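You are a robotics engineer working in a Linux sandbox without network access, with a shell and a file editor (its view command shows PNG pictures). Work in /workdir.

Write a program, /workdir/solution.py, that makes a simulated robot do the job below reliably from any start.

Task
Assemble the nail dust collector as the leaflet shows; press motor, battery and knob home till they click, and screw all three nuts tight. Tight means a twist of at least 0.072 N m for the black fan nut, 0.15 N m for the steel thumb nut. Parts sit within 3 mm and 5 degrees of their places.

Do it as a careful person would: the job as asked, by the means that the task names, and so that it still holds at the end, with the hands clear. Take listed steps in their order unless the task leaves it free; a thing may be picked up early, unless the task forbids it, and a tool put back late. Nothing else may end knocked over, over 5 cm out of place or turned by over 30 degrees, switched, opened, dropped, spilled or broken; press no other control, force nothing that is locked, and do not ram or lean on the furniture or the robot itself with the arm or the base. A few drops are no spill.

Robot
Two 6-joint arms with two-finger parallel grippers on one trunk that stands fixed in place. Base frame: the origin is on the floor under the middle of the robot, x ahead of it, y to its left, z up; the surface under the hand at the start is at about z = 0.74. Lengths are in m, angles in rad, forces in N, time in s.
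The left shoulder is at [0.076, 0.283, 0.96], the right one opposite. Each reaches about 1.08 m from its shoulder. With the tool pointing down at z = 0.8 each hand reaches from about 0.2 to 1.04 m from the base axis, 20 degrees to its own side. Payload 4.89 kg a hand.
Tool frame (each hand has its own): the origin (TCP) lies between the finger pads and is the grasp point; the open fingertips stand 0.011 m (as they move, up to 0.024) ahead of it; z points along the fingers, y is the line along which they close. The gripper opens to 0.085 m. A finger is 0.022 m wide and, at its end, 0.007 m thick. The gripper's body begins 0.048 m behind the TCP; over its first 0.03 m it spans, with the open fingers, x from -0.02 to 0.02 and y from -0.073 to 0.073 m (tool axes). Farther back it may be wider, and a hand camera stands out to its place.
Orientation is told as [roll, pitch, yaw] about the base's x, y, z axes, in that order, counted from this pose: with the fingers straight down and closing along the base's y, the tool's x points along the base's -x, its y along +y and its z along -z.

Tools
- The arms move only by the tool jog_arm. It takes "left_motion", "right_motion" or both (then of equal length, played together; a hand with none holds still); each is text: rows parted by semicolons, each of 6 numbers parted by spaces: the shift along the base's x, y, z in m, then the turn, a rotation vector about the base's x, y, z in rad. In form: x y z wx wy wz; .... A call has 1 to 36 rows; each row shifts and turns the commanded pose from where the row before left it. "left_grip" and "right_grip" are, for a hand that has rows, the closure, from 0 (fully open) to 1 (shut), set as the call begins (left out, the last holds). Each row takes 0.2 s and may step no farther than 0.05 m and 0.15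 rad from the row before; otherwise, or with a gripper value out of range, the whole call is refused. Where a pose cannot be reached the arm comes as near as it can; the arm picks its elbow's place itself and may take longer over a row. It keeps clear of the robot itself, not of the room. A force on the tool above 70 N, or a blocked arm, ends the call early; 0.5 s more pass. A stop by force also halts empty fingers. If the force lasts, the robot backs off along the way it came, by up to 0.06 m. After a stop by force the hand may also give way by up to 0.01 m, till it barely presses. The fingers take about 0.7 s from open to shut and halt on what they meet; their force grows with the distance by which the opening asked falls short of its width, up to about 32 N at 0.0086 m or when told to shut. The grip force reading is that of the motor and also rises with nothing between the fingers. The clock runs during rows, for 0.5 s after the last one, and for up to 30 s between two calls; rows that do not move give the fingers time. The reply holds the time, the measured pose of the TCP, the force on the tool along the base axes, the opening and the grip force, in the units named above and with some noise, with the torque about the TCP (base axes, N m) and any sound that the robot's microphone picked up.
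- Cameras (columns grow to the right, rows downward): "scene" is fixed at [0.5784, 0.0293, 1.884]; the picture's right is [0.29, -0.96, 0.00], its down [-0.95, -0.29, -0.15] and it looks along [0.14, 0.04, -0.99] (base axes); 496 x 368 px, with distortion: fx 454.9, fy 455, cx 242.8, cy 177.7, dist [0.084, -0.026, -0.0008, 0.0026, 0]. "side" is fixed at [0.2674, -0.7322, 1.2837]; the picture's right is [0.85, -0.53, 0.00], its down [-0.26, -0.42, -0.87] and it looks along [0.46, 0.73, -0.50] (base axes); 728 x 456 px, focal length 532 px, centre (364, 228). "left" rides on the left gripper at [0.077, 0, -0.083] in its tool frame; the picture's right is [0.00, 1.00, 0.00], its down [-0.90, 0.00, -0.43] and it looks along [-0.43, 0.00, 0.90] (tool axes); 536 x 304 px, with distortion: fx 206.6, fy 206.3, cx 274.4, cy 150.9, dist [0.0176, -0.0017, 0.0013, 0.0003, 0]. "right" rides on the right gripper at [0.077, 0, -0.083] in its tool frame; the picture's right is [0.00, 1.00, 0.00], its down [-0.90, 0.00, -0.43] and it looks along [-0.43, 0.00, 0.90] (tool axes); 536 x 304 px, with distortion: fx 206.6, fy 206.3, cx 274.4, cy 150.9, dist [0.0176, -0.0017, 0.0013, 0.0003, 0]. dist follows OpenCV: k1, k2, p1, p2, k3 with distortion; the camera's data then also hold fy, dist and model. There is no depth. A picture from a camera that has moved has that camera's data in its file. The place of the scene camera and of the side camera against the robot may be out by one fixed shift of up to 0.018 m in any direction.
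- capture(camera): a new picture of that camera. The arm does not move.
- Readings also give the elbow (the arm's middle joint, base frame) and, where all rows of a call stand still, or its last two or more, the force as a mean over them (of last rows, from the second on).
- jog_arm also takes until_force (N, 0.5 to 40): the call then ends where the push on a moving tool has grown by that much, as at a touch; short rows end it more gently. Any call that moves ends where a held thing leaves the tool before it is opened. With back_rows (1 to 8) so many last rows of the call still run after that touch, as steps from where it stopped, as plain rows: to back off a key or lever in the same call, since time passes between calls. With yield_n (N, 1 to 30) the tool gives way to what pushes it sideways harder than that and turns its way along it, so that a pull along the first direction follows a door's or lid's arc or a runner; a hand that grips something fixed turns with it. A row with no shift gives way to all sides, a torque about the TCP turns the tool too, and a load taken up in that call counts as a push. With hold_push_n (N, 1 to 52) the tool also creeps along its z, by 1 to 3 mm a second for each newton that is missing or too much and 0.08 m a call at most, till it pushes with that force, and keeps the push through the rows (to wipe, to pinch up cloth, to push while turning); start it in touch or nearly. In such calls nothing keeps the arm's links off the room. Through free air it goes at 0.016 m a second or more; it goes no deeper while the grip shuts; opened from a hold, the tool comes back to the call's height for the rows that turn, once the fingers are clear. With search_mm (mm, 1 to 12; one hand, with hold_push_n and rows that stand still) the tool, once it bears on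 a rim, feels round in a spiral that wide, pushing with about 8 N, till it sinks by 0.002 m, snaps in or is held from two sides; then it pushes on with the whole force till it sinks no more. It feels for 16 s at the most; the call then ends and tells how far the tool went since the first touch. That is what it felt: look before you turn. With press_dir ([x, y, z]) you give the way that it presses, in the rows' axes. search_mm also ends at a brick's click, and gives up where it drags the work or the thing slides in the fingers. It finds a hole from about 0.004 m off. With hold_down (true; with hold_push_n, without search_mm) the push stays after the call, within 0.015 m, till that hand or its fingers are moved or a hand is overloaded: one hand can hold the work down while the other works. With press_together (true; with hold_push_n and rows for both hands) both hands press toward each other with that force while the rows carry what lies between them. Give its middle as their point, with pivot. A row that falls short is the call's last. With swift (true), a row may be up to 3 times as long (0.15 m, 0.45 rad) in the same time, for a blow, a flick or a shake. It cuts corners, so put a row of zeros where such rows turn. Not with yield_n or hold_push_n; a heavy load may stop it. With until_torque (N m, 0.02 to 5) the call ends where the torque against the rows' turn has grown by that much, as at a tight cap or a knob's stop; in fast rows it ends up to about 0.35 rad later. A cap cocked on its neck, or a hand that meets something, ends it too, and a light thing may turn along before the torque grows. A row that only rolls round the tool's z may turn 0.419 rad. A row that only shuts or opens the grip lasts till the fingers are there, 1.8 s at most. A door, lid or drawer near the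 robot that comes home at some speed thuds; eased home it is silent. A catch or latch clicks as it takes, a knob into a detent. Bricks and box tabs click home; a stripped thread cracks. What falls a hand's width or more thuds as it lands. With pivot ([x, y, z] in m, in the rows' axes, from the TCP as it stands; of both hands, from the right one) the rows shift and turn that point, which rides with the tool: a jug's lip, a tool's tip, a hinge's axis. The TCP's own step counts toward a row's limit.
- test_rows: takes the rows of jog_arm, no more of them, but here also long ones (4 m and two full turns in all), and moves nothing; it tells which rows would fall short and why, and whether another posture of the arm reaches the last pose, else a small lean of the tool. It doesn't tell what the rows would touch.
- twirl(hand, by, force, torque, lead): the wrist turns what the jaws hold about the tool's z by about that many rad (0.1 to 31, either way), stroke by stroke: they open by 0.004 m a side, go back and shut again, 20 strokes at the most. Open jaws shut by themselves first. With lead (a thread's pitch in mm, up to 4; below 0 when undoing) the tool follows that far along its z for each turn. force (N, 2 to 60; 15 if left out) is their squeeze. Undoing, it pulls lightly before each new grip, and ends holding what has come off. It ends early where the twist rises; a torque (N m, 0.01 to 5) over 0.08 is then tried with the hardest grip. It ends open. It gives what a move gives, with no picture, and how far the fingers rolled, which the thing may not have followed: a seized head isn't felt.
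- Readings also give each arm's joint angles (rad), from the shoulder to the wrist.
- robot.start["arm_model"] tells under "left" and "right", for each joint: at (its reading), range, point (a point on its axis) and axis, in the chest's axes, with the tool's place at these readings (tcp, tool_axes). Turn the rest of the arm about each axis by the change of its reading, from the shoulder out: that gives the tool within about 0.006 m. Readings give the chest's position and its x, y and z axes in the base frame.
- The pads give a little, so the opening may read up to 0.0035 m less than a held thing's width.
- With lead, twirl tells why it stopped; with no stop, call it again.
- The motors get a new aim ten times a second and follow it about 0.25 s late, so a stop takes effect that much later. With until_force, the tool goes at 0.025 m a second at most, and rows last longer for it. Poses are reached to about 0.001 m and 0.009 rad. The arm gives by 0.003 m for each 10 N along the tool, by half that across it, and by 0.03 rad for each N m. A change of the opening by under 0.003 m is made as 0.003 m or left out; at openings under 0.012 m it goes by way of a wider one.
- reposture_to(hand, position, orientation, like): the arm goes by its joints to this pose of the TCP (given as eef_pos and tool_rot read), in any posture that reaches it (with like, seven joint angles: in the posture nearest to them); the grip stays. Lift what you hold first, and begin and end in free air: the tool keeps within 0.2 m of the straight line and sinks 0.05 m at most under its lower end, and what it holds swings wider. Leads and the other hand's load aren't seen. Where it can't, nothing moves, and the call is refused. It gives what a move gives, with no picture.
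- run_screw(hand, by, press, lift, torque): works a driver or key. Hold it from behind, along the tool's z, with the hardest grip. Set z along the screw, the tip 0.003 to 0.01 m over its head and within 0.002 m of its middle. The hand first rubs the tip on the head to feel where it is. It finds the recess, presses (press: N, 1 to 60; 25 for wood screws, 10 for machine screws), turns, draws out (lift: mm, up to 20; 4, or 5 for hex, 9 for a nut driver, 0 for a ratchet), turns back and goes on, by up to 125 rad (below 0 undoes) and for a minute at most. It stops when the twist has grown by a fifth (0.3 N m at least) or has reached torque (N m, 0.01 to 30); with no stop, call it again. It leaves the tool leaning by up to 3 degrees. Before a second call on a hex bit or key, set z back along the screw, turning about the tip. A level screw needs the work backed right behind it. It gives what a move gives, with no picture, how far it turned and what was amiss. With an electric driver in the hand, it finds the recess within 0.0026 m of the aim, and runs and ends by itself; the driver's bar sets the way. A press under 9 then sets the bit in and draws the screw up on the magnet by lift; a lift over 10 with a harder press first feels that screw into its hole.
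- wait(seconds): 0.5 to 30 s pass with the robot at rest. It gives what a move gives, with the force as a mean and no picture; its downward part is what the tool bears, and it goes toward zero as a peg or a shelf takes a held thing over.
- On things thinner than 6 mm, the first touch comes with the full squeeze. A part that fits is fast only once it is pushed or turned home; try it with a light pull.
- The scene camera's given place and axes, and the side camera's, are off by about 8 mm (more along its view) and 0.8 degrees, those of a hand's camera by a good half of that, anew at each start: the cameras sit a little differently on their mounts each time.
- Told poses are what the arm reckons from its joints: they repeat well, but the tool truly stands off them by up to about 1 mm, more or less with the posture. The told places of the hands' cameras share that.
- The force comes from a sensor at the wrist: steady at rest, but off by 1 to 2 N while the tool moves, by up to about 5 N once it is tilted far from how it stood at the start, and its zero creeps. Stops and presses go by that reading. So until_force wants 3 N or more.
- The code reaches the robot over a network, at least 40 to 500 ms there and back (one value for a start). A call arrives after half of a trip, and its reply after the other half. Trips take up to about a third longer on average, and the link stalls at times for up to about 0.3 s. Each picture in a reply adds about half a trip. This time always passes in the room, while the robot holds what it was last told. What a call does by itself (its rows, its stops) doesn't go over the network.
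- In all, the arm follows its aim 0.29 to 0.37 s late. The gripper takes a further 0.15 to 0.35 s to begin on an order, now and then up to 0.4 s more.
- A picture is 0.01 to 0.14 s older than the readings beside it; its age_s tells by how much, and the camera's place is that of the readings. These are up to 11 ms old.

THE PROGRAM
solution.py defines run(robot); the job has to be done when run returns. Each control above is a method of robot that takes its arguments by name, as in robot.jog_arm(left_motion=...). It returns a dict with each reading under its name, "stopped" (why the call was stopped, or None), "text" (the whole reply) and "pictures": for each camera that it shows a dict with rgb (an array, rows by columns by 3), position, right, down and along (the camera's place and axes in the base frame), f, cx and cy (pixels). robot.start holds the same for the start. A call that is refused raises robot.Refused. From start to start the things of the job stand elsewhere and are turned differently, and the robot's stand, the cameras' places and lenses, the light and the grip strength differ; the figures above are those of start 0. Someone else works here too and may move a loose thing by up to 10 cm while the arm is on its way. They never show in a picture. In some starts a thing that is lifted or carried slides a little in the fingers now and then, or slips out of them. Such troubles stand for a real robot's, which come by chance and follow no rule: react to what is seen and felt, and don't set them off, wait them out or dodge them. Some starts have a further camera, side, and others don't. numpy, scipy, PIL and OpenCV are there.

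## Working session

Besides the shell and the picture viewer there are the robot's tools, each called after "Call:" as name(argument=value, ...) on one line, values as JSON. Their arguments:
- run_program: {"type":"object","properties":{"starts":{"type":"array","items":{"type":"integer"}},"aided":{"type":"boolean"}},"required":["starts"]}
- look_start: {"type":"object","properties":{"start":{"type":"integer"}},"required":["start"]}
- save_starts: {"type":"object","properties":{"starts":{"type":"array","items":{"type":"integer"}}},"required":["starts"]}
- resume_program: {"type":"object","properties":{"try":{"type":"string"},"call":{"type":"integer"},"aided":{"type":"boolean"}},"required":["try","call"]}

Start 0 reads:
time_s: 0.0
left_eef_pos: [0.5308, 0.3404, 1.0623]
left_tool_rot: [0.0, 0.0, 0.0]
left_wrist_force: [0.0, 0.0, 0.0]
left_wrist_torque: [0.0, 0.0, 0.0]
left_grip_width: 0.0853
left_finger_force: 0.1
left_joint angles: [-0.117, -0.059, 0.0, 1.836, 1.777, 1.571, -0.117]
left_elbow: [0.0359, 0.4099, 1.3839]
right_eef_pos: [0.5425, -0.1412, 1.0224]
right_tool_rot: [0.0, 0.0, 0.0]
right_wrist_force: [0.0, 0.0, 0.0]
right_wrist_torque: [0.0, 0.0, 0.0]
right_grip_width: 0.0853
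right_finger_force: 0.0
right_joint angles: [0.281, 0.157, 0.0, 1.714, 1.869, 1.571, 0.281]
right_elbow: [0.122, -0.395, 1.38]
chest position: [-0.0001, 0.0002, 0.9599]
chest axes: [[1.0, 0.0, 0.0], [0.0, 1.0, 0.0], [0.0, 0.0, 1.0]]
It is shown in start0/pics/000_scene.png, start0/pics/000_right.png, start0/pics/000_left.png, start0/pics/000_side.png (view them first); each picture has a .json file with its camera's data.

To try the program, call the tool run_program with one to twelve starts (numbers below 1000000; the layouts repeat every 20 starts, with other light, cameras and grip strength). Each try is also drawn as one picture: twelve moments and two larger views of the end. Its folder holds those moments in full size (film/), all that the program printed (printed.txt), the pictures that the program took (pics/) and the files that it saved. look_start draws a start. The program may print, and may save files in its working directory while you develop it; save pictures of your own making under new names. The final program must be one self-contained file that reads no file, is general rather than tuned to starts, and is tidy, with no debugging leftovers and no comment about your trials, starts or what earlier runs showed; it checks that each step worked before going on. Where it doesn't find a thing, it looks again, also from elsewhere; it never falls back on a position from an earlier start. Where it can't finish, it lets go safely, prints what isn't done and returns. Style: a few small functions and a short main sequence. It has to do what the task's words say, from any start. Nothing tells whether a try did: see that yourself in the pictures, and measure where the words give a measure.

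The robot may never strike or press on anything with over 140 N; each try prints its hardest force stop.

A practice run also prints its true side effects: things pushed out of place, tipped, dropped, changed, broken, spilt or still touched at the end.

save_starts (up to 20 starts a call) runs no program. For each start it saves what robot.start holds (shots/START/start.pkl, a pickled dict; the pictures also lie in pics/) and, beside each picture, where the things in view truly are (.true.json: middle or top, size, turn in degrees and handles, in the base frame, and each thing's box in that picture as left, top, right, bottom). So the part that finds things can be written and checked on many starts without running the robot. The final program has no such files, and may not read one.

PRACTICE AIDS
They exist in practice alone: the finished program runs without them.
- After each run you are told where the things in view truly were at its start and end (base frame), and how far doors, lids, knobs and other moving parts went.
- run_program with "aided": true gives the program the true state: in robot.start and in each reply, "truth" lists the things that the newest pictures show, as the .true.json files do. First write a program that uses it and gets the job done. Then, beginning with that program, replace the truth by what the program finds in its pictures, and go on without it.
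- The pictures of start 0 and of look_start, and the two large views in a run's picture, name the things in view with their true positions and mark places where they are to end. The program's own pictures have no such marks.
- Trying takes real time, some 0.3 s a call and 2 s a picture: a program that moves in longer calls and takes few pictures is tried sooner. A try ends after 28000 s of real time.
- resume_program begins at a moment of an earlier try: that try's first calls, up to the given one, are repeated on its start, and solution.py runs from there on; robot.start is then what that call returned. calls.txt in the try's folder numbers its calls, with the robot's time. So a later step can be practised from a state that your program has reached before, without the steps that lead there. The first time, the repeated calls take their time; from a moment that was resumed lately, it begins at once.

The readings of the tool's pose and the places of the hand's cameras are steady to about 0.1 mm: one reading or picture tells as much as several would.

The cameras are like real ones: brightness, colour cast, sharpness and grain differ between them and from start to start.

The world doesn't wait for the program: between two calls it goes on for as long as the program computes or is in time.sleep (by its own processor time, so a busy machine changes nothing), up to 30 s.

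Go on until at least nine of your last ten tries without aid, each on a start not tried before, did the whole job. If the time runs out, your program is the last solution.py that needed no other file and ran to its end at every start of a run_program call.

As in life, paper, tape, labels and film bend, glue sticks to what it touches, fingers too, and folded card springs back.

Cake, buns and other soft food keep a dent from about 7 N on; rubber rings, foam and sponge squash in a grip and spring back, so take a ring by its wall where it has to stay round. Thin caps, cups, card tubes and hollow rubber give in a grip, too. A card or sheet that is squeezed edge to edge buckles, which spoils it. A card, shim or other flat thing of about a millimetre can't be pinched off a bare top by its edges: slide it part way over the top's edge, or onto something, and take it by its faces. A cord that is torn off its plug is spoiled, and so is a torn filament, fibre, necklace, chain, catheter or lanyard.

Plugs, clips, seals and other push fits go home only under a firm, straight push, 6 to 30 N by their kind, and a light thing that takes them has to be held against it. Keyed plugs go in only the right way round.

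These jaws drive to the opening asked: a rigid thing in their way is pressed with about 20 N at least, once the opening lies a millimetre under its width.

```bash
cd /workdir; ls -laR . | head -60; nproc; free -g; python3 -c "import cv2, scipy, numpy; print(cv2.__version__, scipy.__version__, numpy.__version__)"; pip list 2>/dev/null | head -50
```

```text
.:
total 16
drwxr-xr-x  4 agent agent 4096 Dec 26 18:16 .
drwxr-xr-x 22 root  root  4096 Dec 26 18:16 ..
drwxr-xr-x  2 agent agent 4096 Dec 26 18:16 pics
drwxr-xr-x  3 agent agent 4096 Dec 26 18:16 start0

./pics:
total 8
drwxr-xr-x 2 agent agent 4096 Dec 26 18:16 .
drwxr-xr-x 4 agent agent 4096 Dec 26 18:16 ..

./start0:
total 12
drwxr-xr-x 3 agent agent 4096 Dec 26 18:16 .
drwxr-xr-x 4 agent agent 4096 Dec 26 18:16 ..
drwxr-xr-x 2 agent agent 4096 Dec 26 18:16 pics

./start0/pics:
total 1260
drwxr-xr-x 2 agent agent   4096 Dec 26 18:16 .
drwxr-xr-x 3 agent agent   4096 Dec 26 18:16 ..
-rw-r--r-- 1 agent agent    273 Jan  1  1970 000_left.json
-rw-r--r-- 1 agent agent 222196 Jan  1  1970 000_left.png
-rw-r--r-- 1 agent agent    274 Jan  1  1970 000_right.json
-rw-r--r-- 1 agent agent 254869 Jan  1  1970 000_right.png
-rw-r--r-- 1 agent agent    272 Jan  1  1970 000_scene.json
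-rw-r--r-- 1 agent agent 280537 Jan  1  1970 000_scene.png
-rw-r--r-- 1 agent agent    197 Jan  1  1970 000_side.json
-rw-r--r-- 1 agent agent 496481 Jan  1  1970 000_side.png
2
               total        used        free      shared  buff/cache   available
Mem:               3           0           3           0           0           3
Swap:              0           0           0
4.12.0 1.16.1 2.3.5
```

View /workdir/start0/pics/000_scene.png

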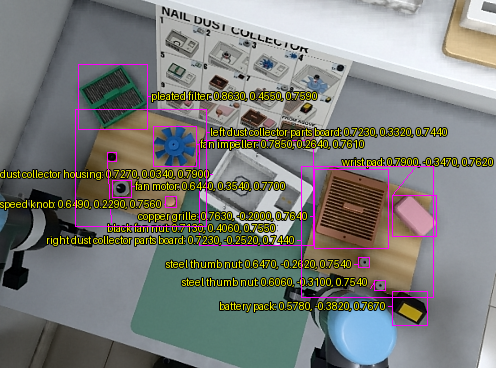

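View /workdir/start0/pics/000_right.png

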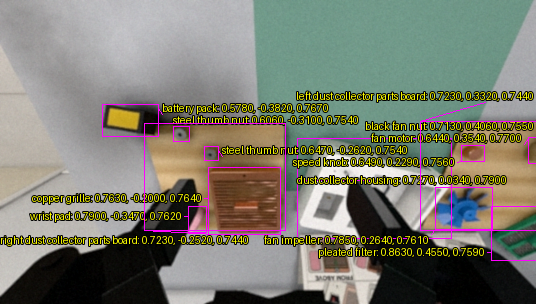

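View /workdir/start0/pics/000_left.png

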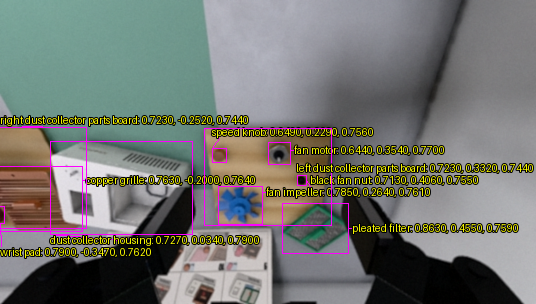

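View /workdir/start0/pics/000_side.png

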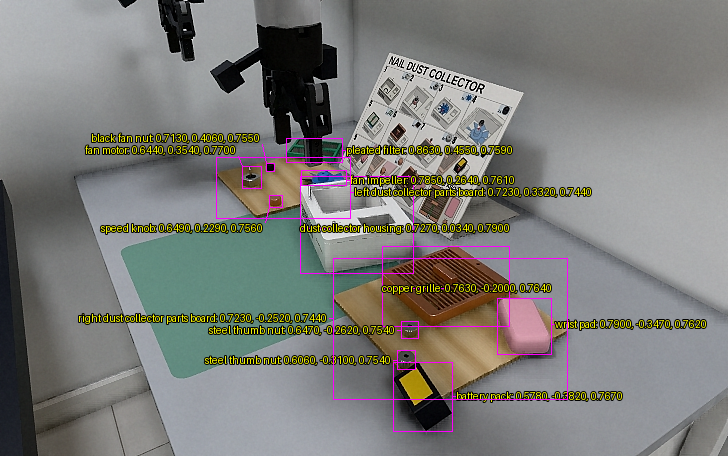

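Call:
save_starts(starts=[0,1,2,3,4,5,6,7,8,9,10,11,12,13,14,15,16,17,18,19])

```text
shots/0: start.pkl, pics/000_scene.true.json, pics/000_right.true.json, pics/000_left.true.json, pics/000_side.true.json
shots/1: start.pkl, pics/000_scene.true.json, pics/000_right.true.json, pics/000_left.true.json, pics/000_side.true.json
shots/2: start.pkl, pics/000_scene.true.json, pics/000_right.true.json, pics/000_left.true.json, pics/000_side.true.json
shots/3: start.pkl, pics/000_scene.true.json, pics/000_right.true.json, pics/000_left.true.json, pics/000_side.true.json
shots/4: start.pkl, pics/000_scene.true.json, pics/000_right.true.json, pics/000_left.true.json, pics/000_side.true.json
shots/5: start.pkl, pics/000_scene.true.json, pics/000_right.true.json, pics/000_left.true.json, pics/000_side.true.json
shots/6: start.pkl, pics/000_scene.true.json, pics/000_right.true.json, pics/000_left.true.json, pics/000_side.true.json
shots/7: start.pkl, pics/000_scene.true.json, pics/000_right.true.json, pics/000_left.true.json, pics/000_side.true.json
shots/8: start.pkl, pics/000_scene.true.json, pics/000_right.true.json, pics/000_left.true.json, pics/000_side.true.json
shots/9: start.pkl, pics/000_scene.true.json, pics/000_right.true.json, pics/000_left.true.json, pics/000_side.true.json
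shots/10: start.pkl, pics/000_scene.true.json, pics/000_right.true.json, pics/000_left.true.json, pics/000_side.true.json
shots/11: start.pkl, pics/000_scene.true.json, pics/000_right.true.json, pics/000_left.true.json, pics/000_side.true.json
shots/12: start.pkl, pics/000_scene.true.json, pics/000_right.true.json, pics/000_left.true.json, pics/000_side.true.json
shots/13: start.pkl, pics/000_scene.true.json, pics/000_right.true.json, pics/000_left.true.json, pics/000_side.true.json
shots/14: start.pkl, pics/000_scene.true.json, pics/000_right.true.json, pics/000_left.true.json, pics/000_side.true.json
shots/15: start.pkl, pics/000_scene.true.json, pics/000_right.true.json, pics/000_left.true.json, pics/000_side.true.json
shots/16: start.pkl, pics/000_scene.true.json, pics/000_right.true.json, pics/000_left.true.json, pics/000_side.true.json
shots/17: start.pkl, pics/000_scene.true.json, pics/000_right.true.json, pics/000_left.true.json, pics/000_side.true.json
shots/18: start.pkl, pics/000_scene.true.json, pics/000_right.true.json, pics/000_left.true.json, pics/000_side.true.json
shots/19: start.pkl, pics/000_scene.true.json, pics/000_right.true.json, pics/000_left.true.json, pics/000_side.true.json
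```

```bash
cd /workdir; cat start0/pics/*.json; ls -R shots | head -30; python3 -V
```

```text
{"position": [0.4555, 0.3403, 1.1459], "right": [-0.0005, 1.0, 0.0002], "down": [0.9028, 0.0003, 0.4302], "along": [0.4302, 0.0004, -0.9028], "f": 206.6, "cx": 274.4, "cy": 150.9, "fy": 206.3, "dist": [0.0176, -0.0017, 0.0013, 0.0003, 0], "model": "radial", "age_s": 0.034}{"position": [0.4654, -0.1419, 1.1047], "right": [-0.0003, 1.0, 0.0003], "down": [0.9029, 0.0002, 0.4299], "along": [0.4299, 0.0004, -0.9029], "f": 206.6, "cx": 274.4, "cy": 150.9, "fy": 206.3, "dist": [0.0176, -0.0017, 0.0013, 0.0003, 0], "model": "radial", "age_s": 0.042}{"position": [0.5784, 0.0293, 1.884], "right": [0.292, -0.9564, 0.0], "down": [-0.9459, -0.2888, -0.1479], "along": [0.1415, 0.0432, -0.989], "f": 454.9, "cx": 242.8, "cy": 177.7, "fy": 455.0, "dist": [0.084, -0.026, -0.0008, 0.0026, 0], "model": "radial", "age_s": 0.086}{"position": [0.2674, -0.7322, 1.2837], "right": [0.8476, -0.5307, 0.0], "down": [-0.2643, -0.4221, -0.8672], "along": [0.4602, 0.735, -0.498], "f": 531.8, "cx": 364.0, "cy": 228.0, "age_s": 0.111}shots:
0
1
10
11
12
13
14
15
16
17
18
19
2
3
4
5
6
7
8
9

shots/0:
pics
start.pkl

shots/0/pics:
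000_left.json
000_left.png
000_left.true.json
Python 3.13.15
```

```bash
cd /workdir; cat shots/0/pics/000_scene.true.json; echo; python3 -c "
import pickle
d=pickle.load(open('shots/0/start.pkl','rb'))
for k,v in d.items():
    if k=='pictures':
        for c,p in v.items(): print(c,{a:(b.shape if hasattr(b,'shape') else b) for a,b in p.items()})
    else: print(k,':',v)
"
```

```text
{"time_s": 0.0, "things": [{"name": "dust collector housing", "centre": [0.727, 0.034, 0.79], "size": [0.224, 0.164, 0.1], "yaw": -105.0, "tilt": 0, "foot_top_z": [0.74, 0.84], "box": [199, 140, 313, 245]}, {"name": "fan impeller", "centre": [0.785, 0.264, 0.761], "size": [0.104, 0.104, 0.026], "yaw": -90.0, "tilt": 0, "foot_top_z": [0.748, 0.774], "box": [153, 126, 196, 166]}, {"name": "pleated filter", "centre": [0.863, 0.455, 0.759], "size": [0.124, 0.124, 0.024], "yaw": -129.0, "tilt": 5, "foot_top_z": [0.74, 0.778], "box": [78, 64, 147, 129]}, {"name": "copper grille", "centre": [0.763, -0.2, 0.764], "size": [0.14, 0.164, 0.033], "yaw": -90.0, "tilt": 0, "foot_top_z": [0.748, 0.781], "box": [314, 169, 388, 248]}, {"name": "wrist pad", "centre": [0.79, -0.347, 0.762], "size": [0.056, 0.096, 0.029], "yaw": 149.0, "tilt": 0, "foot_top_z": [0.748, 0.777], "box": [392, 195, 436, 236]}, {"name": "fan motor", "centre": [0.644, 0.354, 0.77], "size": [0.038, 0.038, 0.045], "yaw": 28.0, "tilt": 0, "foot_top_z": [0.748, 0.793], "box": [112, 180, 131, 197]}, {"name": "black fan nut", "centre": [0.713, 0.406, 0.755], "size": [0.02, 0.02, 0.014], "yaw": 28.0, "tilt": 0, "foot_top_z": [0.748, 0.762], "box": [107, 152, 116, 161]}, {"name": "steel thumb nut", "centre": [0.647, -0.262, 0.754], "size": [0.024, 0.024, 0.013], "yaw": 31.0, "tilt": 0, "foot_top_z": [0.748, 0.761], "box": [358, 257, 369,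 267]}, {"name": "steel thumb nut", "centre": [0.606, -0.31, 0.754], "size": [0.024, 0.024, 0.013], "yaw": -17.0, "tilt": 0, "foot_top_z": [0.748, 0.761], "box": [374, 280, 385, 290]}, {"name": "battery pack", "centre": [0.578, -0.382, 0.767], "size": [0.038, 0.06, 0.044], "yaw": -11.0, "tilt": 26, "foot_top_z": [0.739, 0.796], "box": [392, 291, 427, 325]}, {"name": "speed knob", "centre": [0.649, 0.229, 0.756], "size": [0.026, 0.026, 0.016], "yaw": 165.0, "tilt": 0, "foot_top_z": [0.748, 0.764], "box": [165, 196, 176, 207]}, {"name": "right dust collector parts board", "centre": [0.723, -0.252, 0.744], "size": [0.26, 0.26, 0.008], "yaw": -90.0, "tilt": 0, "foot_top_z": [0.74, 0.748], "box": [301, 166, 433, 297]}, {"name": "left dust collector parts board", "centre": [0.723, 0.332, 0.744], "size": [0.26, 0.26, 0.008], "yaw": -90.0, "tilt": 0, "foot_top_z": [0.74, 0.748], "box": [75, 109, 206, 226]}]}
stopped : None
text : time_s: 0.0
left_eef_pos: [0.5308, 0.3404, 1.0623]
left_tool_rot: [0.0, 0.0, 0.0]
left_wrist_force: [0.0, 0.0, 0.0]
left_wrist_torque: [0.0, 0.0, 0.0]
left_grip_width: 0.0853
left_finger_force: 0.1
left_joint angles: [-0.117, -0.059, 0.0, 1.836, 1.777, 1.571, -0.117]
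left_elbow: [0.0359, 0.4099, 1.3839]
right_eef_pos: [0.5425, -0.1412, 1.0224]
right_tool_rot: [0.0, 0.0, 0.0]
right_wrist_force: [0.0, 0.0, 0.0]
right_wrist_torque: [0.0, 0.0, 0.0]
right_grip_width: 0.0853
right_finger_force: 0.0
right_joint angles: [0.281, 0.157, 0.0, 1.714, 1.869, 1.571, 0.281]
right_elbow: [0.122, -0.395, 1.38]
chest position: [-0.0001, 0.0002, 0.9599]
chest axes: [[1.0, 0.0, 0.0], [0.0, 1.0, 0.0], [0.0, 0.0, 1.0]]
time_s : 0.0
left_eef_pos : [0.5308, 0.3404, 1.0623]
left_tool_rot : [0.0, 0.0, 0.0]
left_wrist_force : [0.0, 0.0, 0.0]
left_wrist_torque : [0.0, 0.0, 0.0]
left_grip_width : 0.0853
left_finger_force : 0.1
left_joint angles : [-0.117, -0.059, 0.0, 1.836, 1.777, 1.571, -0.117]
left_elbow : [0.0359, 0.4099, 1.3839]
right_eef_pos : [0.5425, -0.1412, 1.0224]
right_tool_rot : [0.0, 0.0, 0.0]
right_wrist_force : [0.0, 0.0, 0.0]
right_wrist_torque : [0.0, 0.0, 0.0]
right_grip_width : 0.0853
right_finger_force : 0.0
right_joint angles : [0.281, 0.157, 0.0, 1.714, 1.869, 1.571, 0.281]
right_elbow : [0.122, -0.395, 1.38]
chest position : [-0.0001, 0.0002, 0.9599]
chest axes : [[1.0, 0.0, 0.0], [0.0, 1.0, 0.0], [0.0, 0.0, 1.0]]
scene {'position': (3,), 'right': (3,), 'down': (3,), 'along': (3,), 'f': 454.9, 'cx': 242.8, 'cy': 177.7, 'fy': 455.0, 'dist': (5,), 'model': 'radial', 'age_s': 0.086, 'rgb': (368, 496, 3)}
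right {'position': (3,), 'right': (3,), 'down': (3,), 'along': (3,), 'f': 206.6, 'cx': 274.4, 'cy': 150.9, 'fy': 206.3, 'dist': (5,), 'model': 'radial', 'age_s': 0.042, 'rgb': (304, 536, 3)}
left {'position': (3,), 'right': (3,), 'down': (3,), 'along': (3,), 'f': 206.6, 'cx': 274.4, 'cy': 150.9, 'fy': 206.3, 'dist': (5,), 'model': 'radial', 'age_s': 0.034, 'rgb': (304, 536, 3)}
side {'position': (3,), 'right': (3,), 'down': (3,), 'along': (3,), 'f': 531.8, 'cx': 364.0, 'cy': 228.0, 'age_s': 0.111, 'rgb': (456, 728, 3)}
arm_model : {'left': {'at': [-0.11659, -0.06004, 0.0, 1.83609, 1.77622, 1.57097, -0.11641], 'range': [[-2.96706, 2.96706], [-1.65806, 1.95477], [0.0, 0.0], [0.03491, 2.86234], [-1.15192, 4.76475], [-2.96706, 2.96706], [-3.05433, 3.05433]], 'point': [[0.06, 0.42, 0.0], [0.076, 0.2829, 0.0], [0.076, 0.2829, 0.0], [0.0355, 0.4101, 0.4242], [0.4167, 0.4547, 0.3444], [0.4314, 0.3286, 0.3444], [0.5308, 0.3402, 0.2444]], 'axis': [[0.0, 0.0, -1.0], [-0.1162, 0.9932, 0.0], [0.0, 0.0, 0.0], [-0.1162, 0.9932, 0.0], [0.1162, -0.9932, 0.0], [0.9932, 0.1162, 0.0003], [-0.0003, -0.0001, 1.0]], 'slides': [False, False, False, False, False, False, False], 'tcp': [0.5308, 0.3402, 0.1023], 'tool_axes': [[-1.0, -0.0002, -0.0003], [-0.0002, 1.0, 0.0001], [0.0003, 0.0001, -1.0]]}, 'right': {'at': [0.281, 0.15621, 0.0, 1.71322, 1.86925, 1.57027, 0.28117], 'range': [[-2.96706, 2.96706], [-1.65806, 1.95477], [0.0, 0.0], [0.03491, 2.86234], [-1.15192, 4.76475], [-2.96706, 2.96706], [-3.05433, 3.05433]], 'point': [[0.06, -0.42, 0.0], [0.0217, -0.2874, 0.0], [0.0217, -0.2874, 0.0], [0.1216, -0.3949, 0.4198], [0.4816, -0.291, 0.3045], [0.4463, -0.169, 0.3045], [0.5424, -0.1412, 0.2045]], 'axis': [[0.0, 0.0, 1.0], [-0.2773, 0.9608, 0.0], [0.0, 0.0, 0.0], [-0.2773, 0.9608, 0.0], [0.2773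, -0.9608, 0.0], [-0.9608, -0.2773, 0.0001], [-0.0003, 0.0004, -1.0]], 'slides': [False, False, False, False, False, False, False], 'tcp': [0.5424, -0.1412, 0.0624], 'tool_axes': [[-1.0, 0.0002, 0.0003], [0.0002, 1.0, 0.0004], [-0.0003, 0.0004, -1.0]]}}
```

```bash
cd /workdir; mkdir -p dev v; cat > dev/montage.py <<'E'
import pickle, cv2, numpy as np
ims=[]
for s in range(20):
    d=pickle.load(open(f'shots/{s}/start.pkl','rb'))
    im=d['pictures']['scene']['rgb'].copy()
    print(s,im.shape,list(d['pictures']),d['pictures']['scene']['position'],d['pictures']['scene']['f'],d['pictures']['left']['rgb'].shape,d['pictures']['left']['f'],d['left_eef_pos'],d['right_eef_pos'],d['chest position'])
    im=cv2.resize(im,(496,368)); cv2.putText(im,str(s),(5,25),0,0.8,(255,0,0),2)
    ims.append(im)
for k in range(2):
    rows=[np.hstack(ims[k*9+i*3:k*9+i*3+3]) for i in range(3)]
    cv2.imwrite(f'v/m{k}.png',np.vstack(rows)[:,:,::-1])
E
python3 dev/montage.py
```

```text
0 (368, 496, 3) ['scene', 'right', 'left', 'side'] [0.5784 0.0293 1.884 ] 454.9 (304, 536, 3) 206.6 [0.5308, 0.3404, 1.0623] [0.5425, -0.1412, 1.0224] [-0.0001, 0.0002, 0.9599]
1 (368, 496, 3) ['scene', 'right', 'left', 'side'] [0.3776 0.0351 1.9044] 426.8 (304, 536, 3) 206.6 [0.6628, 0.384, 1.0659] [0.5823, -0.2341, 1.0927] [-0.0001, 0.0, 0.96]
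2 (368, 496, 3) ['scene', 'right', 'left', 'side'] [0.31   0.0401 1.8748] 472.8 (304, 536, 3) 206.6 [0.6036, 0.2148, 1.1137] [0.5646, -0.2594, 1.0576] [0.0001, 0.0003, 0.9599]
3 (368, 496, 3) ['scene', 'right', 'left', 'side'] [0.4697 0.2395 1.8798] 380.0 (304, 536, 3) 206.6 [0.4967, 0.3474, 1.0542] [0.5468, -0.1196, 1.0456] [0.0001, 0.0001, 0.96]
4 (368, 496, 3) ['scene', 'right', 'left', 'side'] [0.2722 0.2183 1.8142] 439.8 (304, 536, 3) 206.6 [0.6598, 0.3646, 1.0189] [0.5357, -0.1651, 1.0443] [0.0002, 0.0002, 0.9599]
5 (368, 496, 3) ['scene', 'right', 'left', 'side'] [0.5637 0.3847 1.8552] 350.2 (304, 536, 3) 206.6 [0.516, 0.2943, 1.0565] [0.536, -0.1629, 1.0212] [-0.0, -0.0001, 0.9601]
6 (368, 496, 3) ['scene', 'right', 'left', 'side'] [ 0.3719 -0.0635  1.9259] 442.0 (304, 536, 3) 206.6 [0.586, 0.2684, 1.1074] [0.5101, -0.2327, 1.0651] [0.0, 0.0001, 0.96]
7 (368, 496, 3) ['scene', 'right', 'left', 'side'] [ 0.1569 -0.03    1.8483] 450.7 (304, 536, 3) 206.6 [0.5644, 0.3456, 1.0324] [0.556, -0.266, 1.0363] [0.0, 0.0, 0.9601]
8 (368, 496, 3) ['scene', 'right', 'left', 'side'] [0.1965 0.0073 1.817 ] 495.6 (304, 536, 3) 206.6 [0.6976, 0.2845, 1.0055] [0.6152, -0.3054, 1.049] [0.0001, 0.0001, 0.96]
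9 (368, 496, 3) ['scene', 'right', 'left', 'side'] [0.6156 0.1145 1.9097] 375.4 (304, 536, 3) 206.6 [0.5157, 0.2196, 1.093] [0.534, -0.1712, 1.02] [0.0001, 0.0, 0.9599]
10 (368, 496, 3) ['scene', 'right', 'left', 'side'] [0.5985 0.2719 1.8429] 370.7 (304, 536, 3) 206.6 [0.5065, 0.2406, 1.0397] [0.5269, -0.1919, 1.0808] [0.0, 0.0, 0.96]
11 (368, 496, 3) ['scene', 'right', 'left', 'side'] [ 0.2593 -0.0958  1.8399] 414.4 (304, 536, 3) 206.6 [0.5315, 0.1778, 1.0807] [0.6073, -0.3246, 1.0977] [0.0001, -0.0001, 0.9598]
12 (368, 496, 3) ['scene', 'right', 'left', 'side'] [0.2209 0.1011 2.1789] 502.7 (304, 536, 3) 206.6 [0.6862, 0.3765, 1.0149] [0.5864, -0.1443, 1.0515] [-0.0001, -0.0001, 0.96]
13 (368, 496, 3) ['scene', 'right', 'left', 'side'] [ 0.2814 -0.0549  1.8326] 441.9 (304, 536, 3) 206.6 [0.6449, 0.2499, 1.0999] [0.5579, -0.2791, 1.0839] [-0.0002, -0.0002, 0.9599]
14 (368, 496, 3) ['scene', 'right', 'left', 'side'] [0.2112 0.3094 2.2102] 502.7 (304, 536, 3) 206.6 [0.5102, 0.3355, 1.0683] [0.6536, -0.2264, 1.0604] [-0.0, 0.0, 0.9599]
15 (368, 496, 3) ['scene', 'right', 'left', 'side'] [ 0.3694 -0.0225  1.8838] 430.5 (304, 536, 3) 206.6 [0.5795, 0.322, 1.0744] [0.609, -0.1806, 1.094] [0.0001, 0.0, 0.9601]
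16 (368, 496, 3) ['scene', 'right', 'left', 'side'] [0.1396 0.1796 1.8491] 385.3 (304, 536, 3) 206.6 [0.6409, 0.3013, 1.0288] [0.526, -0.2959, 1.01] [0.0002, 0.0001, 0.96]
17 (368, 496, 3) ['scene', 'right', 'left', 'side'] [0.5445 0.203  1.8655] 381.6 (304, 536, 3) 206.6 [0.5883, 0.2722, 1.0299] [0.6159, -0.2276, 1.0789] [0.0001, -0.0002, 0.9599]
18 (368, 496, 3) ['scene', 'right', 'left', 'side'] [ 0.2241 -0.0605  1.8534] 390.7 (304, 536, 3) 206.6 [0.6145, 0.266, 1.017] [0.5286, -0.1864, 1.0173] [0.0001, -0.0001, 0.9603]
19 (368, 496, 3) ['scene', 'right', 'left', 'side'] [0.5154 0.2983 1.8417] 393.5 (304, 536, 3) 206.6 [0.5257, 0.1954, 1.0123] [0.5711, -0.2095, 1.0956] [-0.0002, 0.0, 0.96]
```

View /workdir/v/m0.png

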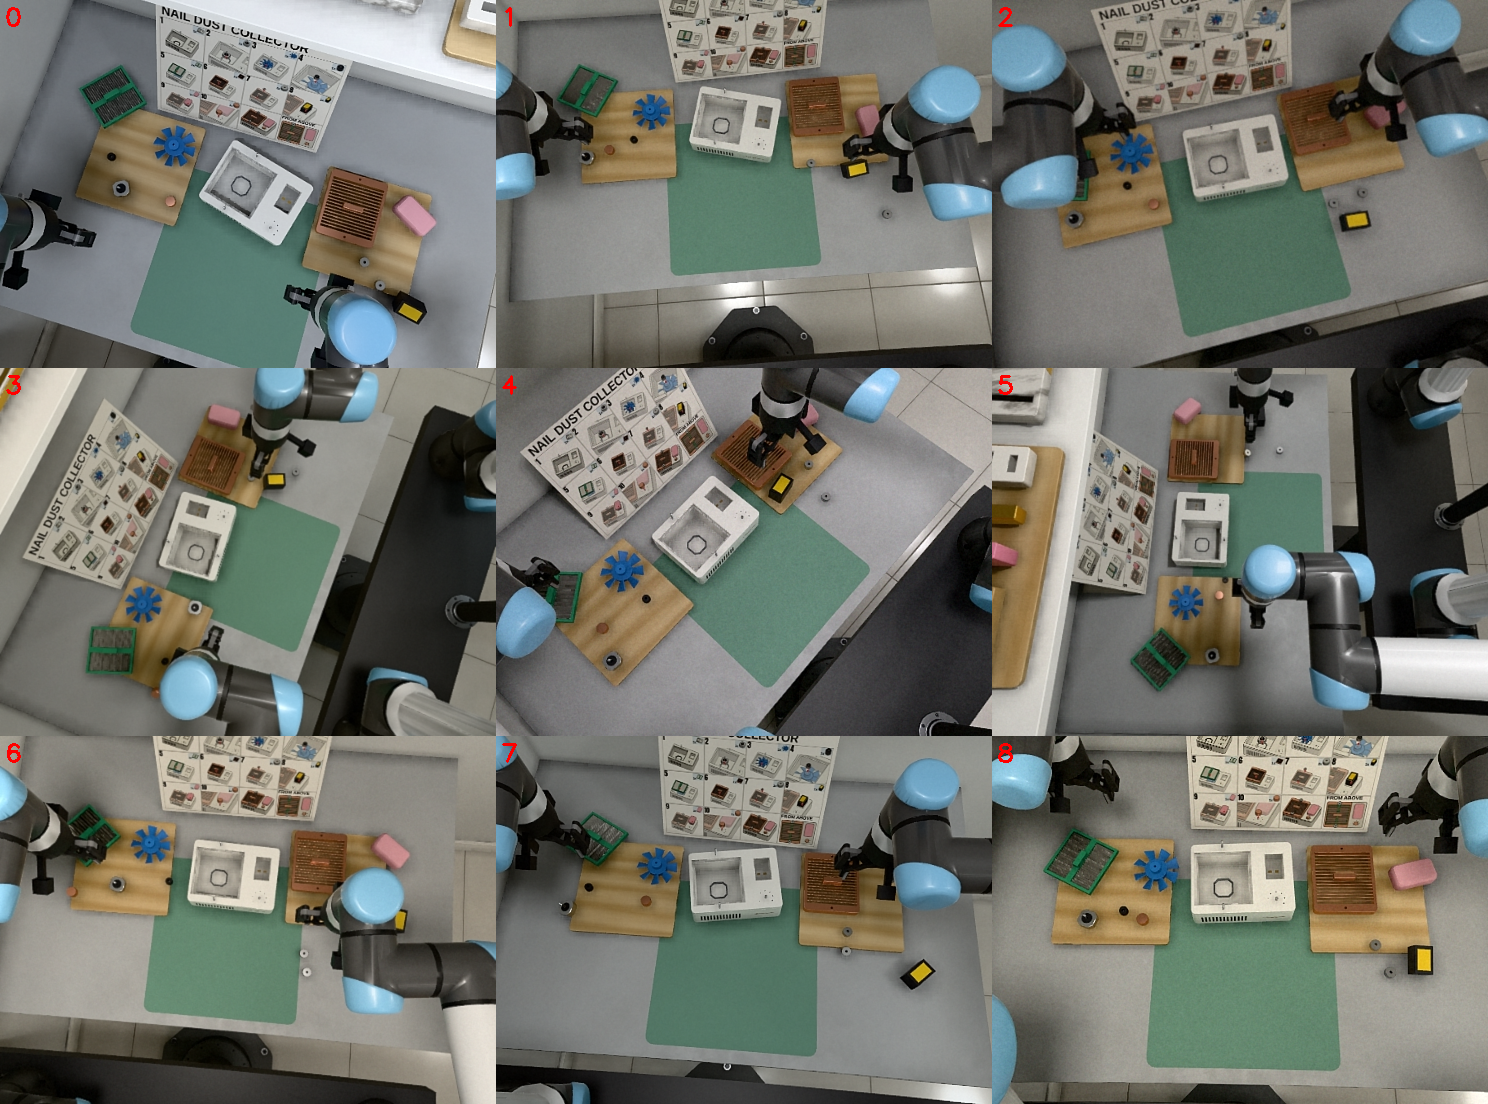

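```bash
cd /workdir; cat > dev/truths.py <<'E'
import json,glob
from collections import defaultdict
T=defaultdict(list)
for s in range(20):
    seen={}
    for f in glob.glob(f'shots/{s}/pics/*.true.json'):
        for t in json.load(open(f))['things']:
            seen[(t['name'],tuple(t['centre']))]=t
    for (n,c),t in sorted(seen.items()):
        T[n].append((s,t))
for n,l in T.items():
    print(n,set(tuple(t['size']) for s,t in l), set(k for s,t in l for k in t))
    print('  '+' | '.join(f"{s}: {t['centre'][0]:.3f} {t['centre'][1]:.3f} {t['centre'][2]:.3f} y{t['yaw']:.0f}"+(f" T{t['tilt']}" if t['tilt'] else '') for s,t in l))
E
python3 dev/truths.py
```

```text
battery pack {(0.038, 0.06, 0.044)} {'box', 'foot_top_z', 'size', 'centre', 'name', 'yaw', 'tilt'}
  0: 0.578 -0.382 0.767 y-11 T26 | 1: 0.625 -0.282 0.767 y10 T20 | 2: 0.393 -0.269 0.762 y176 | 3: 0.520 -0.169 0.767 y-64 T9 | 4: 0.538 -0.220 0.770 y10 | 5: 0.499 -0.374 0.759 y6 T90 | 6: 0.571 -0.456 0.766 y83 T14 | 7: 0.436 -0.454 0.762 y43 | 8: 0.456 -0.394 0.767 y88 T10 | 9: 0.623 -0.465 0.766 y27 T9 | 10: 0.431 -0.238 0.762 y84 | 11: 0.378 -0.267 0.762 y-3 | 12: 0.567 -0.407 0.766 y79 T14 | 13: 0.409 -0.259 0.762 y-6 | 14: 0.484 -0.166 0.762 y-153 | 15: 0.511 -0.349 0.766 y122 T7 | 16: 0.382 -0.252 0.762 y169 | 17: 0.685 -0.271 0.762 y-2 | 18: 0.536 -0.446 0.767 y-110 T13 | 19: 0.527 -0.363 0.770 y-56
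black fan nut {(0.02, 0.02, 0.014)} {'box', 'foot_top_z', 'size', 'centre', 'name', 'yaw', 'tilt'}
  0: 0.713 0.406 0.755 y28 | 1: 0.756 0.315 0.755 y-56 | 2: 0.606 0.239 0.755 y131 | 3: 0.613 0.434 0.755 y-179 | 4: 0.589 0.222 0.755 y-21 | 5: 0.593 0.211 0.755 y-99 | 6: 0.626 0.149 0.755 y-12 | 7: 0.603 0.376 0.755 y-53 | 8: 0.561 0.253 0.755 y-30 | 9: 0.640 0.419 0.751 y-43 T35 | 10: 0.623 0.396 0.755 y171 | 11: 0.580 0.243 0.755 y-134 | 12: 0.637 0.356 0.755 y28 | 13: 0.626 0.313 0.755 y-116 | 14: 0.634 0.270 0.755 y-130 | 15: 0.648 0.434 0.750 y88 T90 | 16: 0.587 0.302 0.755 y105 | 17: 0.793 0.332 0.755 y-90 | 18: 0.586 0.287 0.755 y79 | 19: 0.588 0.378 0.755 y-166
copper grille {(0.14, 0.164, 0.033)} {'box', 'foot_top_z', 'size', 'centre', 'name', 'yaw', 'tilt'}
  0: 0.763 -0.200 0.764 y-90 | 1: 0.813 -0.200 0.764 y-90 | 2: 0.663 -0.250 0.764 y-90 | 3: 0.713 -0.150 0.764 y-90 | 4: 0.663 -0.250 0.764 y-90 | 5: 0.713 -0.200 0.764 y-90 | 6: 0.713 -0.250 0.764 y-90 | 7: 0.663 -0.250 0.764 y-90 | 8: 0.646 -0.243 0.764 y-89 | 9: 0.754 -0.248 0.764 y-177 | 10: 0.663 -0.250 0.764 y-90 | 11: 0.656 -0.243 0.764 y-89 | 12: 0.713 -0.200 0.764 y-90 | 13: 0.713 -0.250 0.764 y-90 | 14: 0.713 -0.200 0.764 y-90 | 15: 0.713 -0.250 0.764 y-90 | 16: 0.663 -0.250 0.764 y-90 | 17: 0.913 -0.200 0.764 y-90 | 18: 0.663 -0.250 0.764 y-90 | 19: 0.663 -0.250 0.764 y-90
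dust collector housing {(0.224, 0.164, 0.1)} {'box', 'foot_top_z', 'size', 'centre', 'name', 'yaw', 'tilt'}
  0: 0.727 0.034 0.790 y-105 | 1: 0.771 0.029 0.790 y-104 | 2: 0.606 -0.029 0.790 y-92 | 3: 0.660 0.077 0.790 y-84 | 4: 0.599 -0.005 0.790 y-89 | 5: 0.672 0.056 0.790 y-91 | 6: 0.648 -0.026 0.790 y-92 | 7: 0.631 0.000 0.790 y-81 | 8: 0.625 -0.012 0.790 y-87 | 9: 0.707 -0.027 0.790 y-87 | 10: 0.629 -0.018 0.790 y-93 | 11: 0.600 -0.030 0.790 y-88 | 12: 0.670 0.033 0.790 y-84 | 13: 0.670 -0.021 0.790 y-95 | 14: 0.653 0.054 0.790 y-89 | 15: 0.671 0.006 0.790 y-78 | 16: 0.634 -0.026 0.790 y-95 | 17: 0.861 0.029 0.790 y-81 | 18: 0.636 -0.017 0.790 y-102 | 19: 0.669 -0.013 0.790 y-91
fan impeller {(0.104, 0.104, 0.026)} {'box', 'foot_top_z', 'size', 'centre', 'name', 'yaw', 'tilt'}
  0: 0.785 0.264 0.761 y-90 | 1: 0.835 0.264 0.761 y-90 | 2: 0.685 0.214 0.761 y-90 | 3: 0.735 0.314 0.761 y-90 | 4: 0.685 0.214 0.761 y-90 | 5: 0.710 0.284 0.761 y2 | 6: 0.723 0.210 0.761 y-89 | 7: 0.678 0.210 0.761 y-90 | 8: 0.664 0.187 0.761 y-67 | 9: 0.785 0.214 0.761 y-90 | 10: 0.561 0.232 0.761 y-20 | 11: 0.691 0.186 0.761 y11 | 12: 0.735 0.264 0.761 y-90 | 13: 0.723 0.213 0.761 y-92 | 14: 0.716 0.254 0.761 y-95 | 15: 0.718 0.208 0.761 y85 | 16: 0.675 0.180 0.761 y168 | 17: 0.918 0.241 0.761 y26 | 18: 0.685 0.214 0.761 y-90 | 19: 0.675 0.191 0.761 y-92
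fan motor {(0.038, 0.038, 0.045)} {'box', 'foot_top_z', 'size', 'centre', 'name', 'yaw', 'tilt'}
  0: 0.644 0.354 0.770 y28 | 1: 0.713 0.443 0.770 y-23 | 2: 0.554 0.373 0.770 y135 | 3: 0.593 0.267 0.770 y100 | 4: 0.540 0.375 0.770 y83 | 5: 0.623 0.435 0.770 y-76 | 6: 0.604 0.284 0.770 y-12 | 7: 0.542 0.423 0.767 y-9 T16 | 8: 0.539 0.329 0.770 y-111 | 9: 0.682 0.309 0.770 y-178 | 10: 0.570 0.347 0.770 y37 | 11: 0.547 0.352 0.770 y-90 | 12: 0.598 0.447 0.770 y-11 | 13: 0.590 0.414 0.770 y-113 | 14: 0.595 0.459 0.770 y102 | 15: 0.600 0.228 0.770 y-74 | 16: 0.539 0.397 0.770 y-142 | 17: 0.798 0.402 0.770 y-90 | 18: 0.539 0.392 0.770 y-177 | 19: 0.543 0.334 0.770 y-92
left dust collector parts board {(0.26, 0.26, 0.008)} {'box', 'foot_top_z', 'size', 'centre', 'name', 'yaw', 'tilt'}
  0: 0.723 0.332 0.744 y-90 | 1: 0.773 0.332 0.744 y-90 | 2: 0.623 0.282 0.744 y-90 | 3: 0.673 0.382 0.744 y-90 | 4: 0.623 0.282 0.744 y-90 | 5: 0.673 0.332 0.744 y-90 | 6: 0.660 0.277 0.744 y-89 | 7: 0.616 0.277 0.744 y-90 | 8: 0.616 0.279 0.744 y-89 | 9: 0.723 0.282 0.744 y-90 | 10: 0.623 0.282 0.744 y-90 | 11: 0.622 0.283 0.744 y-90 | 12: 0.673 0.332 0.744 y-90 | 13: 0.664 0.284 0.744 y-92 | 14: 0.660 0.327 0.744 y-95 | 15: 0.673 0.282 0.744 y-90 | 16: 0.618 0.285 0.744 y-92 | 17: 0.873 0.332 0.744 y-90 | 18: 0.623 0.282 0.744 y-90 | 19: 0.616 0.261 0.744 y-92
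pleated filter {(0.124, 0.124, 0.024)} {'box', 'foot_top_z', 'size', 'centre', 'name', 'yaw', 'tilt'}
  0: 0.863 0.455 0.759 y-129 T5 | 1: 0.912 0.441 0.759 y62 T5 | 2: 0.668 0.385 0.760 y77 | 3: 0.764 0.461 0.760 y-70 | 4: 0.762 0.371 0.759 y-139 T5 | 5: 0.773 0.447 0.760 y49 | 6: 0.732 0.381 0.760 y-131 | 7: 0.747 0.386 0.760 y-29 T6 | 8: 0.682 0.361 0.760 y-116 | 9: 0.827 0.422 0.759 y-85 T6 | 10: 0.745 0.366 0.760 y117 | 11: 0.684 0.404 0.760 y-41 | 12: 0.801 0.445 0.760 y-53 | 13: 0.779 0.404 0.760 y-179 | 14: 0.806 0.444 0.760 y64 T6 | 15: 0.794 0.392 0.760 y-50 | 16: 0.753 0.387 0.760 y98 T6 | 17: 0.937 0.414 0.760 y77 | 18: 0.712 0.378 0.760 y-120 | 19: 0.761 0.337 0.759 y85 T6
right dust collector parts board {(0.26, 0.26, 0.008)} {'box', 'foot_top_z', 'size', 'centre', 'name', 'yaw', 'tilt'}
  0: 0.723 -0.252 0.744 y-90 | 1: 0.773 -0.252 0.744 y-90 | 2: 0.623 -0.302 0.744 y-90 | 3: 0.673 -0.202 0.744 y-90 | 4: 0.623 -0.302 0.744 y-90 | 5: 0.673 -0.252 0.744 y-90 | 6: 0.673 -0.302 0.744 y-90 | 7: 0.623 -0.302 0.744 y-90 | 8: 0.606 -0.295 0.744 y-89 | 9: 0.723 -0.302 0.744 y-90 | 10: 0.623 -0.302 0.744 y-90 | 11: 0.617 -0.296 0.744 y-89 | 12: 0.673 -0.252 0.744 y-90 | 13: 0.673 -0.302 0.744 y-90 | 14: 0.673 -0.252 0.744 y-90 | 15: 0.673 -0.302 0.744 y-90 | 16: 0.623 -0.302 0.744 y-90 | 17: 0.873 -0.252 0.744 y-90 | 18: 0.623 -0.302 0.744 y-90 | 19: 0.623 -0.302 0.744 y-90
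speed knob {(0.026, 0.026, 0.016)} {'box', 'foot_top_z', 'size', 'centre', 'name', 'yaw', 'tilt'}
  0: 0.649 0.229 0.756 y165 | 1: 0.731 0.382 0.756 y-144 | 2: 0.546 0.186 0.756 y-170 | 3: 0.601 0.517 0.754 y39 T36 | 4: 0.614 0.341 0.756 y13 | 5: 0.610 0.260 0.756 y-90 | 6: 0.573 0.401 0.756 y-77 | 7: 0.576 0.224 0.756 y131 | 8: 0.541 0.208 0.756 y-89 | 9: 0.674 0.163 0.756 y-95 | 10: 0.627 0.325 0.756 y91 | 11: 0.571 0.182 0.756 y156 | 12: 0.590 0.340 0.756 y-2 | 13: 0.616 0.203 0.756 y-179 | 14: 0.672 0.429 0.756 y49 | 15: 0.818 0.273 0.748 y123 | 16: 0.576 0.186 0.756 y24 | 17: 0.831 0.459 0.756 y140 | 18: 0.547 0.185 0.756 y-52 | 19: 0.594 0.228 0.756 y-172
steel thumb nut {(0.024, 0.024, 0.013)} {'box', 'foot_top_z', 'size', 'centre', 'name', 'yaw', 'tilt'}
  0: 0.606 -0.310 0.754 y-17 | 0: 0.647 -0.262 0.754 y31 | 1: 0.498 -0.356 0.747 y173 | 1: 0.651 -0.169 0.754 y-78 | 2: 0.448 -0.237 0.747 y0 | 2: 0.456 -0.313 0.747 y47 | 3: 0.470 -0.229 0.747 y97 | 3: 0.590 -0.158 0.754 y176 | 4: 0.439 -0.290 0.747 y0 | 4: 0.532 -0.329 0.754 y-50 | 5: 0.421 -0.249 0.747 y55 | 5: 0.535 -0.233 0.751 y-76 T26 | 6: 0.417 -0.239 0.747 y93 | 6: 0.465 -0.228 0.747 y65 | 7: 0.484 -0.288 0.751 y-121 T26 | 7: 0.533 -0.291 0.754 y13 | 8: 0.433 -0.335 0.747 y145 | 8: 0.491 -0.306 0.754 y150 | 9: 0.585 -0.391 0.751 y49 T27 | 9: 0.630 -0.337 0.754 y138 | 10: 0.453 -0.456 0.747 y-171 | 10: 0.547 -0.252 0.754 y-167 | 11: 0.501 -0.233 0.754 y-1 | 11: 0.509 -0.432 0.753 y-89 T42 | 12: 0.467 -0.226 0.747 y-147 | 12: 0.537 -0.332 0.752 y-83 T32 | 13: 0.498 -0.240 0.747 y79 | 13: 0.567 -0.423 0.754 y28 | 14: 0.465 -0.399 0.747 y108 | 14: 0.492 -0.348 0.747 y-32 | 15: 0.563 -0.438 0.752 y172 T33 | 15: 0.590 -0.270 0.754 y-37 | 16: 0.387 -0.457 0.747 y-32 | 16: 0.542 -0.263 0.754 y-55 | 17: 0.679 -0.413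 0.747 y-56 | 17: 0.796 -0.276 0.754 y132 | 18: 0.393 -0.286 0.747 y133 | 18: 0.481 -0.311 0.747 y-85 | 19: 0.444 -0.248 0.747 y-30 | 19: 0.503 -0.438 0.752 y146 T33
wrist pad {(0.056, 0.096, 0.029)} {'box', 'foot_top_z', 'size', 'centre', 'name', 'yaw', 'tilt'}
  0: 0.790 -0.347 0.762 y149 | 1: 0.753 -0.342 0.762 y-79 | 2: 0.643 -0.423 0.762 y-157 | 3: 0.742 -0.306 0.762 y96 | 4: 0.642 -0.419 0.762 y161 | 5: 0.747 -0.385 0.762 y144 T10 | 6: 0.760 -0.438 0.762 y146 T9 | 7: 0.727 -0.442 0.761 y-27 T8 | 8: 0.659 -0.400 0.762 y15 | 9: 0.795 -0.435 0.762 y-128 T10 | 10: 0.750 -0.405 0.762 y24 T10 | 11: 0.643 -0.402 0.762 y168 | 12: 0.712 -0.391 0.761 y93 T13 | 13: 0.698 -0.441 0.761 y99 T12 | 14: 0.773 -0.365 0.762 y8 | 15: 0.813 -0.419 0.759 y-12 T9 | 16: 0.694 -0.402 0.762 y-128 | 17: 0.927 -0.361 0.762 y56 | 18: 0.720 -0.382 0.762 y-96 | 19: 0.755 -0.397 0.762 y-146 T10
dust collector leaflet {(0.42, 0.193, 0.265)} {'box', 'foot_top_z', 'size', 'centre', 'name', 'yaw', 'tilt'}
  2: 0.863 -0.010 0.873 y-90 | 4: 0.876 -0.025 0.873 y-90 | 8: 0.872 -0.099 0.873 y-90 | 12: 0.935 0.050 0.873 y-90 | 13: 0.918 0.018 0.873 y-91 | 16: 0.868 0.044 0.873 y-89 | 18: 0.871 0.036 0.873 y-90 | 19: 0.878 0.035 0.873 y-89
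```

```bash
cd /workdir; cat > dev/base.py <<'E'
import math, pickle, os
import numpy as np, cv2
from scipy.spatial.transform import Rotation as Rot
R0 = np.diag([-1.0, 1.0, -1.0])
def rpy(r=0,p=0,y=0): return Rot.from_euler('xyz',[r,p,y]).as_matrix()@R0
class Arm:
    def __init__(s,robot,hand):
        s.robot,s.hand=robot,hand; s.take(robot.start)
    def take(s,r):
        s.r=r; s.p=np.array(r[s.hand+'_eef_pos']); s.R=rpy(*r[s.hand+'_tool_rot']); return r
    def jog(s,rows,grip=None,**kw):
        kw[s.hand+'_motion']='; '.join(' '.join('%.5f'%v for v in r) for r in rows)
        if grip is not None: kw[s.hand+'_grip']=float(grip)
        return s.take(s.robot.jog_arm(**kw))
    def go(s,p,R=None,grip=None,step=0.045,**kw):
        R=s.R if R is None else R
        d=np.array(p)-s.p; w=Rot.from_matrix(R@s.R.T).as_rotvec()
        n=max(1,math.ceil(max(np.linalg.norm(d)/step,np.linalg.norm(w)/0.14)))
        while n>0:
            k=min(n,36); r=s.jog([np.r_[d,w]/n]*k,grip,**kw); d=d*(n-k)/n; w=w*(n-k)/n; n-=k
            if r['stopped']: print('stopped',r['stopped']); break
        return r
    def snap(s,name):
        r=s.robot.capture(camera=s.hand); pic=r['pictures'][s.hand]
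        pickle.dump(dict(pic=pic,p=s.p,R=s.R,truth=r.get('truth')),open(name+'.pkl','wb'))
        cv2.imwrite(name+'.png',pic['rgb'][:,:,::-1]); return pic
E
cat dev/base.py > solution.py; cat >> solution.py <<'E'
def run(robot):
    print(os.getcwd(), os.listdir('.'), os.path.exists('/workdir/dev'))
    print([a for a in dir(robot) if not a.startswith('_')])
    L,Rr=Arm(robot,'left'),Arm(robot,'right')
    Rr.go([0.5,-0.45,1.05])
    n=np.array([-0.808,0,0.589]); up=np.array([0.589,0,0.808]); c=np.array([0.863,-0.010,0.873])
    R=rpy(0,-0.5,0)
    L.go([0.65,0.1,1.05],R)
    print(L.r['text'], L.r.keys(), L.r['pictures'].keys())
    for i,v in enumerate([0.085,0.0,-0.075]):
        for j,u in enumerate([0.15,0.05,-0.05,-0.15][::(-1)**i]):
            L.go(c+up*(v+0.03)+[0,u,0]+n*0.03,R)
            L.snap('leaf_%d_%d'%(i,j if i%2==0 else 3-j))
    L.go([0.6,0.1,1.0],R)
E
```

```text
(no output)
```

Call:
run_program(starts=[2], aided=true)

```text
start 2: the program ran to its end; ended at 28 s after 27 calls; force stops 0; side effects: none; picture: runs/002_start2/film.png
truly, at the start (base frame, m): dust collector housing middle [0.606, -0.029, 0.79], turned -92.0 degrees; fan impeller middle [0.685, 0.214, 0.761], turned -90.0 degrees; pleated filter middle [0.668, 0.385, 0.76], turned 77.0 degrees; copper grille middle [0.663, -0.25, 0.764], turned -90.0 degrees; wrist pad middle [0.643, -0.423, 0.762], turned -157.0 degrees; fan motor middle [0.554, 0.373, 0.77], turned 135.0 degrees; black fan nut middle [0.606, 0.239, 0.755], turned 131.0 degrees; steel thumb nut middle [0.448, -0.237, 0.747], turned 0.0 degrees; steel thumb nut middle [0.456, -0.313, 0.747], turned 47.0 degrees; battery pack middle [0.393, -0.269, 0.762], turned 176.0 degrees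; speed knob middle [0.546, 0.186, 0.756], turned -170.0 degrees; right dust collector parts board middle [0.623, -0.302, 0.744], turned -90.0 degrees; left dust collector parts board middle [0.623, 0.282, 0.744], turned -90.0 degrees; dust collector leaflet middle [0.863, -0.01, 0.873], turned -90.0 degrees
truly, at the end (base frame, m): dust collector housing middle [0.606, -0.029, 0.79], turned -92.0 degrees; fan impeller middle [0.685, 0.214, 0.761], turned -90.0 degrees; pleated filter middle [0.668, 0.385, 0.76], turned 77.0 degrees; copper grille middle [0.663, -0.25, 0.764], turned -90.0 degrees; wrist pad middle [0.643, -0.423, 0.762], turned -157.0 degrees; fan motor middle [0.554, 0.373, 0.77], turned 135.0 degrees; black fan nut middle [0.606, 0.239, 0.755], turned 131.0 degrees; steel thumb nut middle [0.448, -0.237, 0.747], turned 0.0 degrees; steel thumb nut middle [0.456, -0.313, 0.747], turned 47.0 degrees; battery pack middle [0.393, -0.269, 0.762], turned 176.0 degrees; speed knob middle [0.546, 0.186, 0.756], turned -170.0 degrees; left dust collector parts board middle [0.623, 0.282, 0.744], turned -90.0 degrees; dust collector leaflet middle [0.889, -0.014, 0.873], turned -93.0 degrees; right dust collector parts board middle [0.623, -0.302, 0.744], turned -90.0 degrees
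/workdir/runs/002_start2 ['.link', 'solution.py', 'printed.txt', 'pics'] True
['Refused', 'start']
time_s: 3.5
left_eef_pos: [0.6501, 0.1003, 1.0501]
left_tool_rot: [0.002, -0.499, 0.004]
left_wrist_force: [1.0, 0.1, 1.0]
left_wrist_torque: [0.03, 0.2, -0.04]
left_grip_width: 0.0851
left_finger_force: 0.0
left_joint angles: [0.358, 0.255, 0.0, 1.721, 2.447, 1.742, 0.319]
left_elbow: [0.1581, 0.3761, 1.3711]
right_eef_pos: [0.5005, -0.4503, 1.0503]
right_tool_rot: [-0.002, 0.0, 0.0]
right_wrist_force: [0.1, 0.3, 0.1]
right_wrist_torque: [-0.03, 0.02, 0.01]
right_grip_width: 0.0851
right_finger_force: 0.0
right_joint angles: [-0.377, -0.145, 0.0, 1.943, 1.798, 1.573, -0.377]
right_elbow: [0.006, -0.3909, 1.3809]
left joints allow a turn about the tool's z of: [3.316, -2.618]
chest position: [-0.0, 0.0002, 0.9599]
chest axes: [[1.0, 0.0, 0.0], [0.0, 1.0, 0.0001], [0.0, -0.0001, 1.0]] dict_keys(['stopped', 'text', 'time_s', 'left_eef_pos', 'left_tool_rot', 'left_wrist_force', 'left_wrist_torque', 'left_grip_width', 'left_finger_force', 'left_joint angles', 'left_elbow', 'right_eef_pos', 'right_tool_rot', 'right_wrist_force', 'right_wrist_torque', 'right_grip_width', 'right_finger_force', 'right_joint angles', 'right_elbow', "left joints allow a turn about the tool's z of", 'chest position', 'chest axes', 'truth', 'pictures']) dict_keys([])
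```

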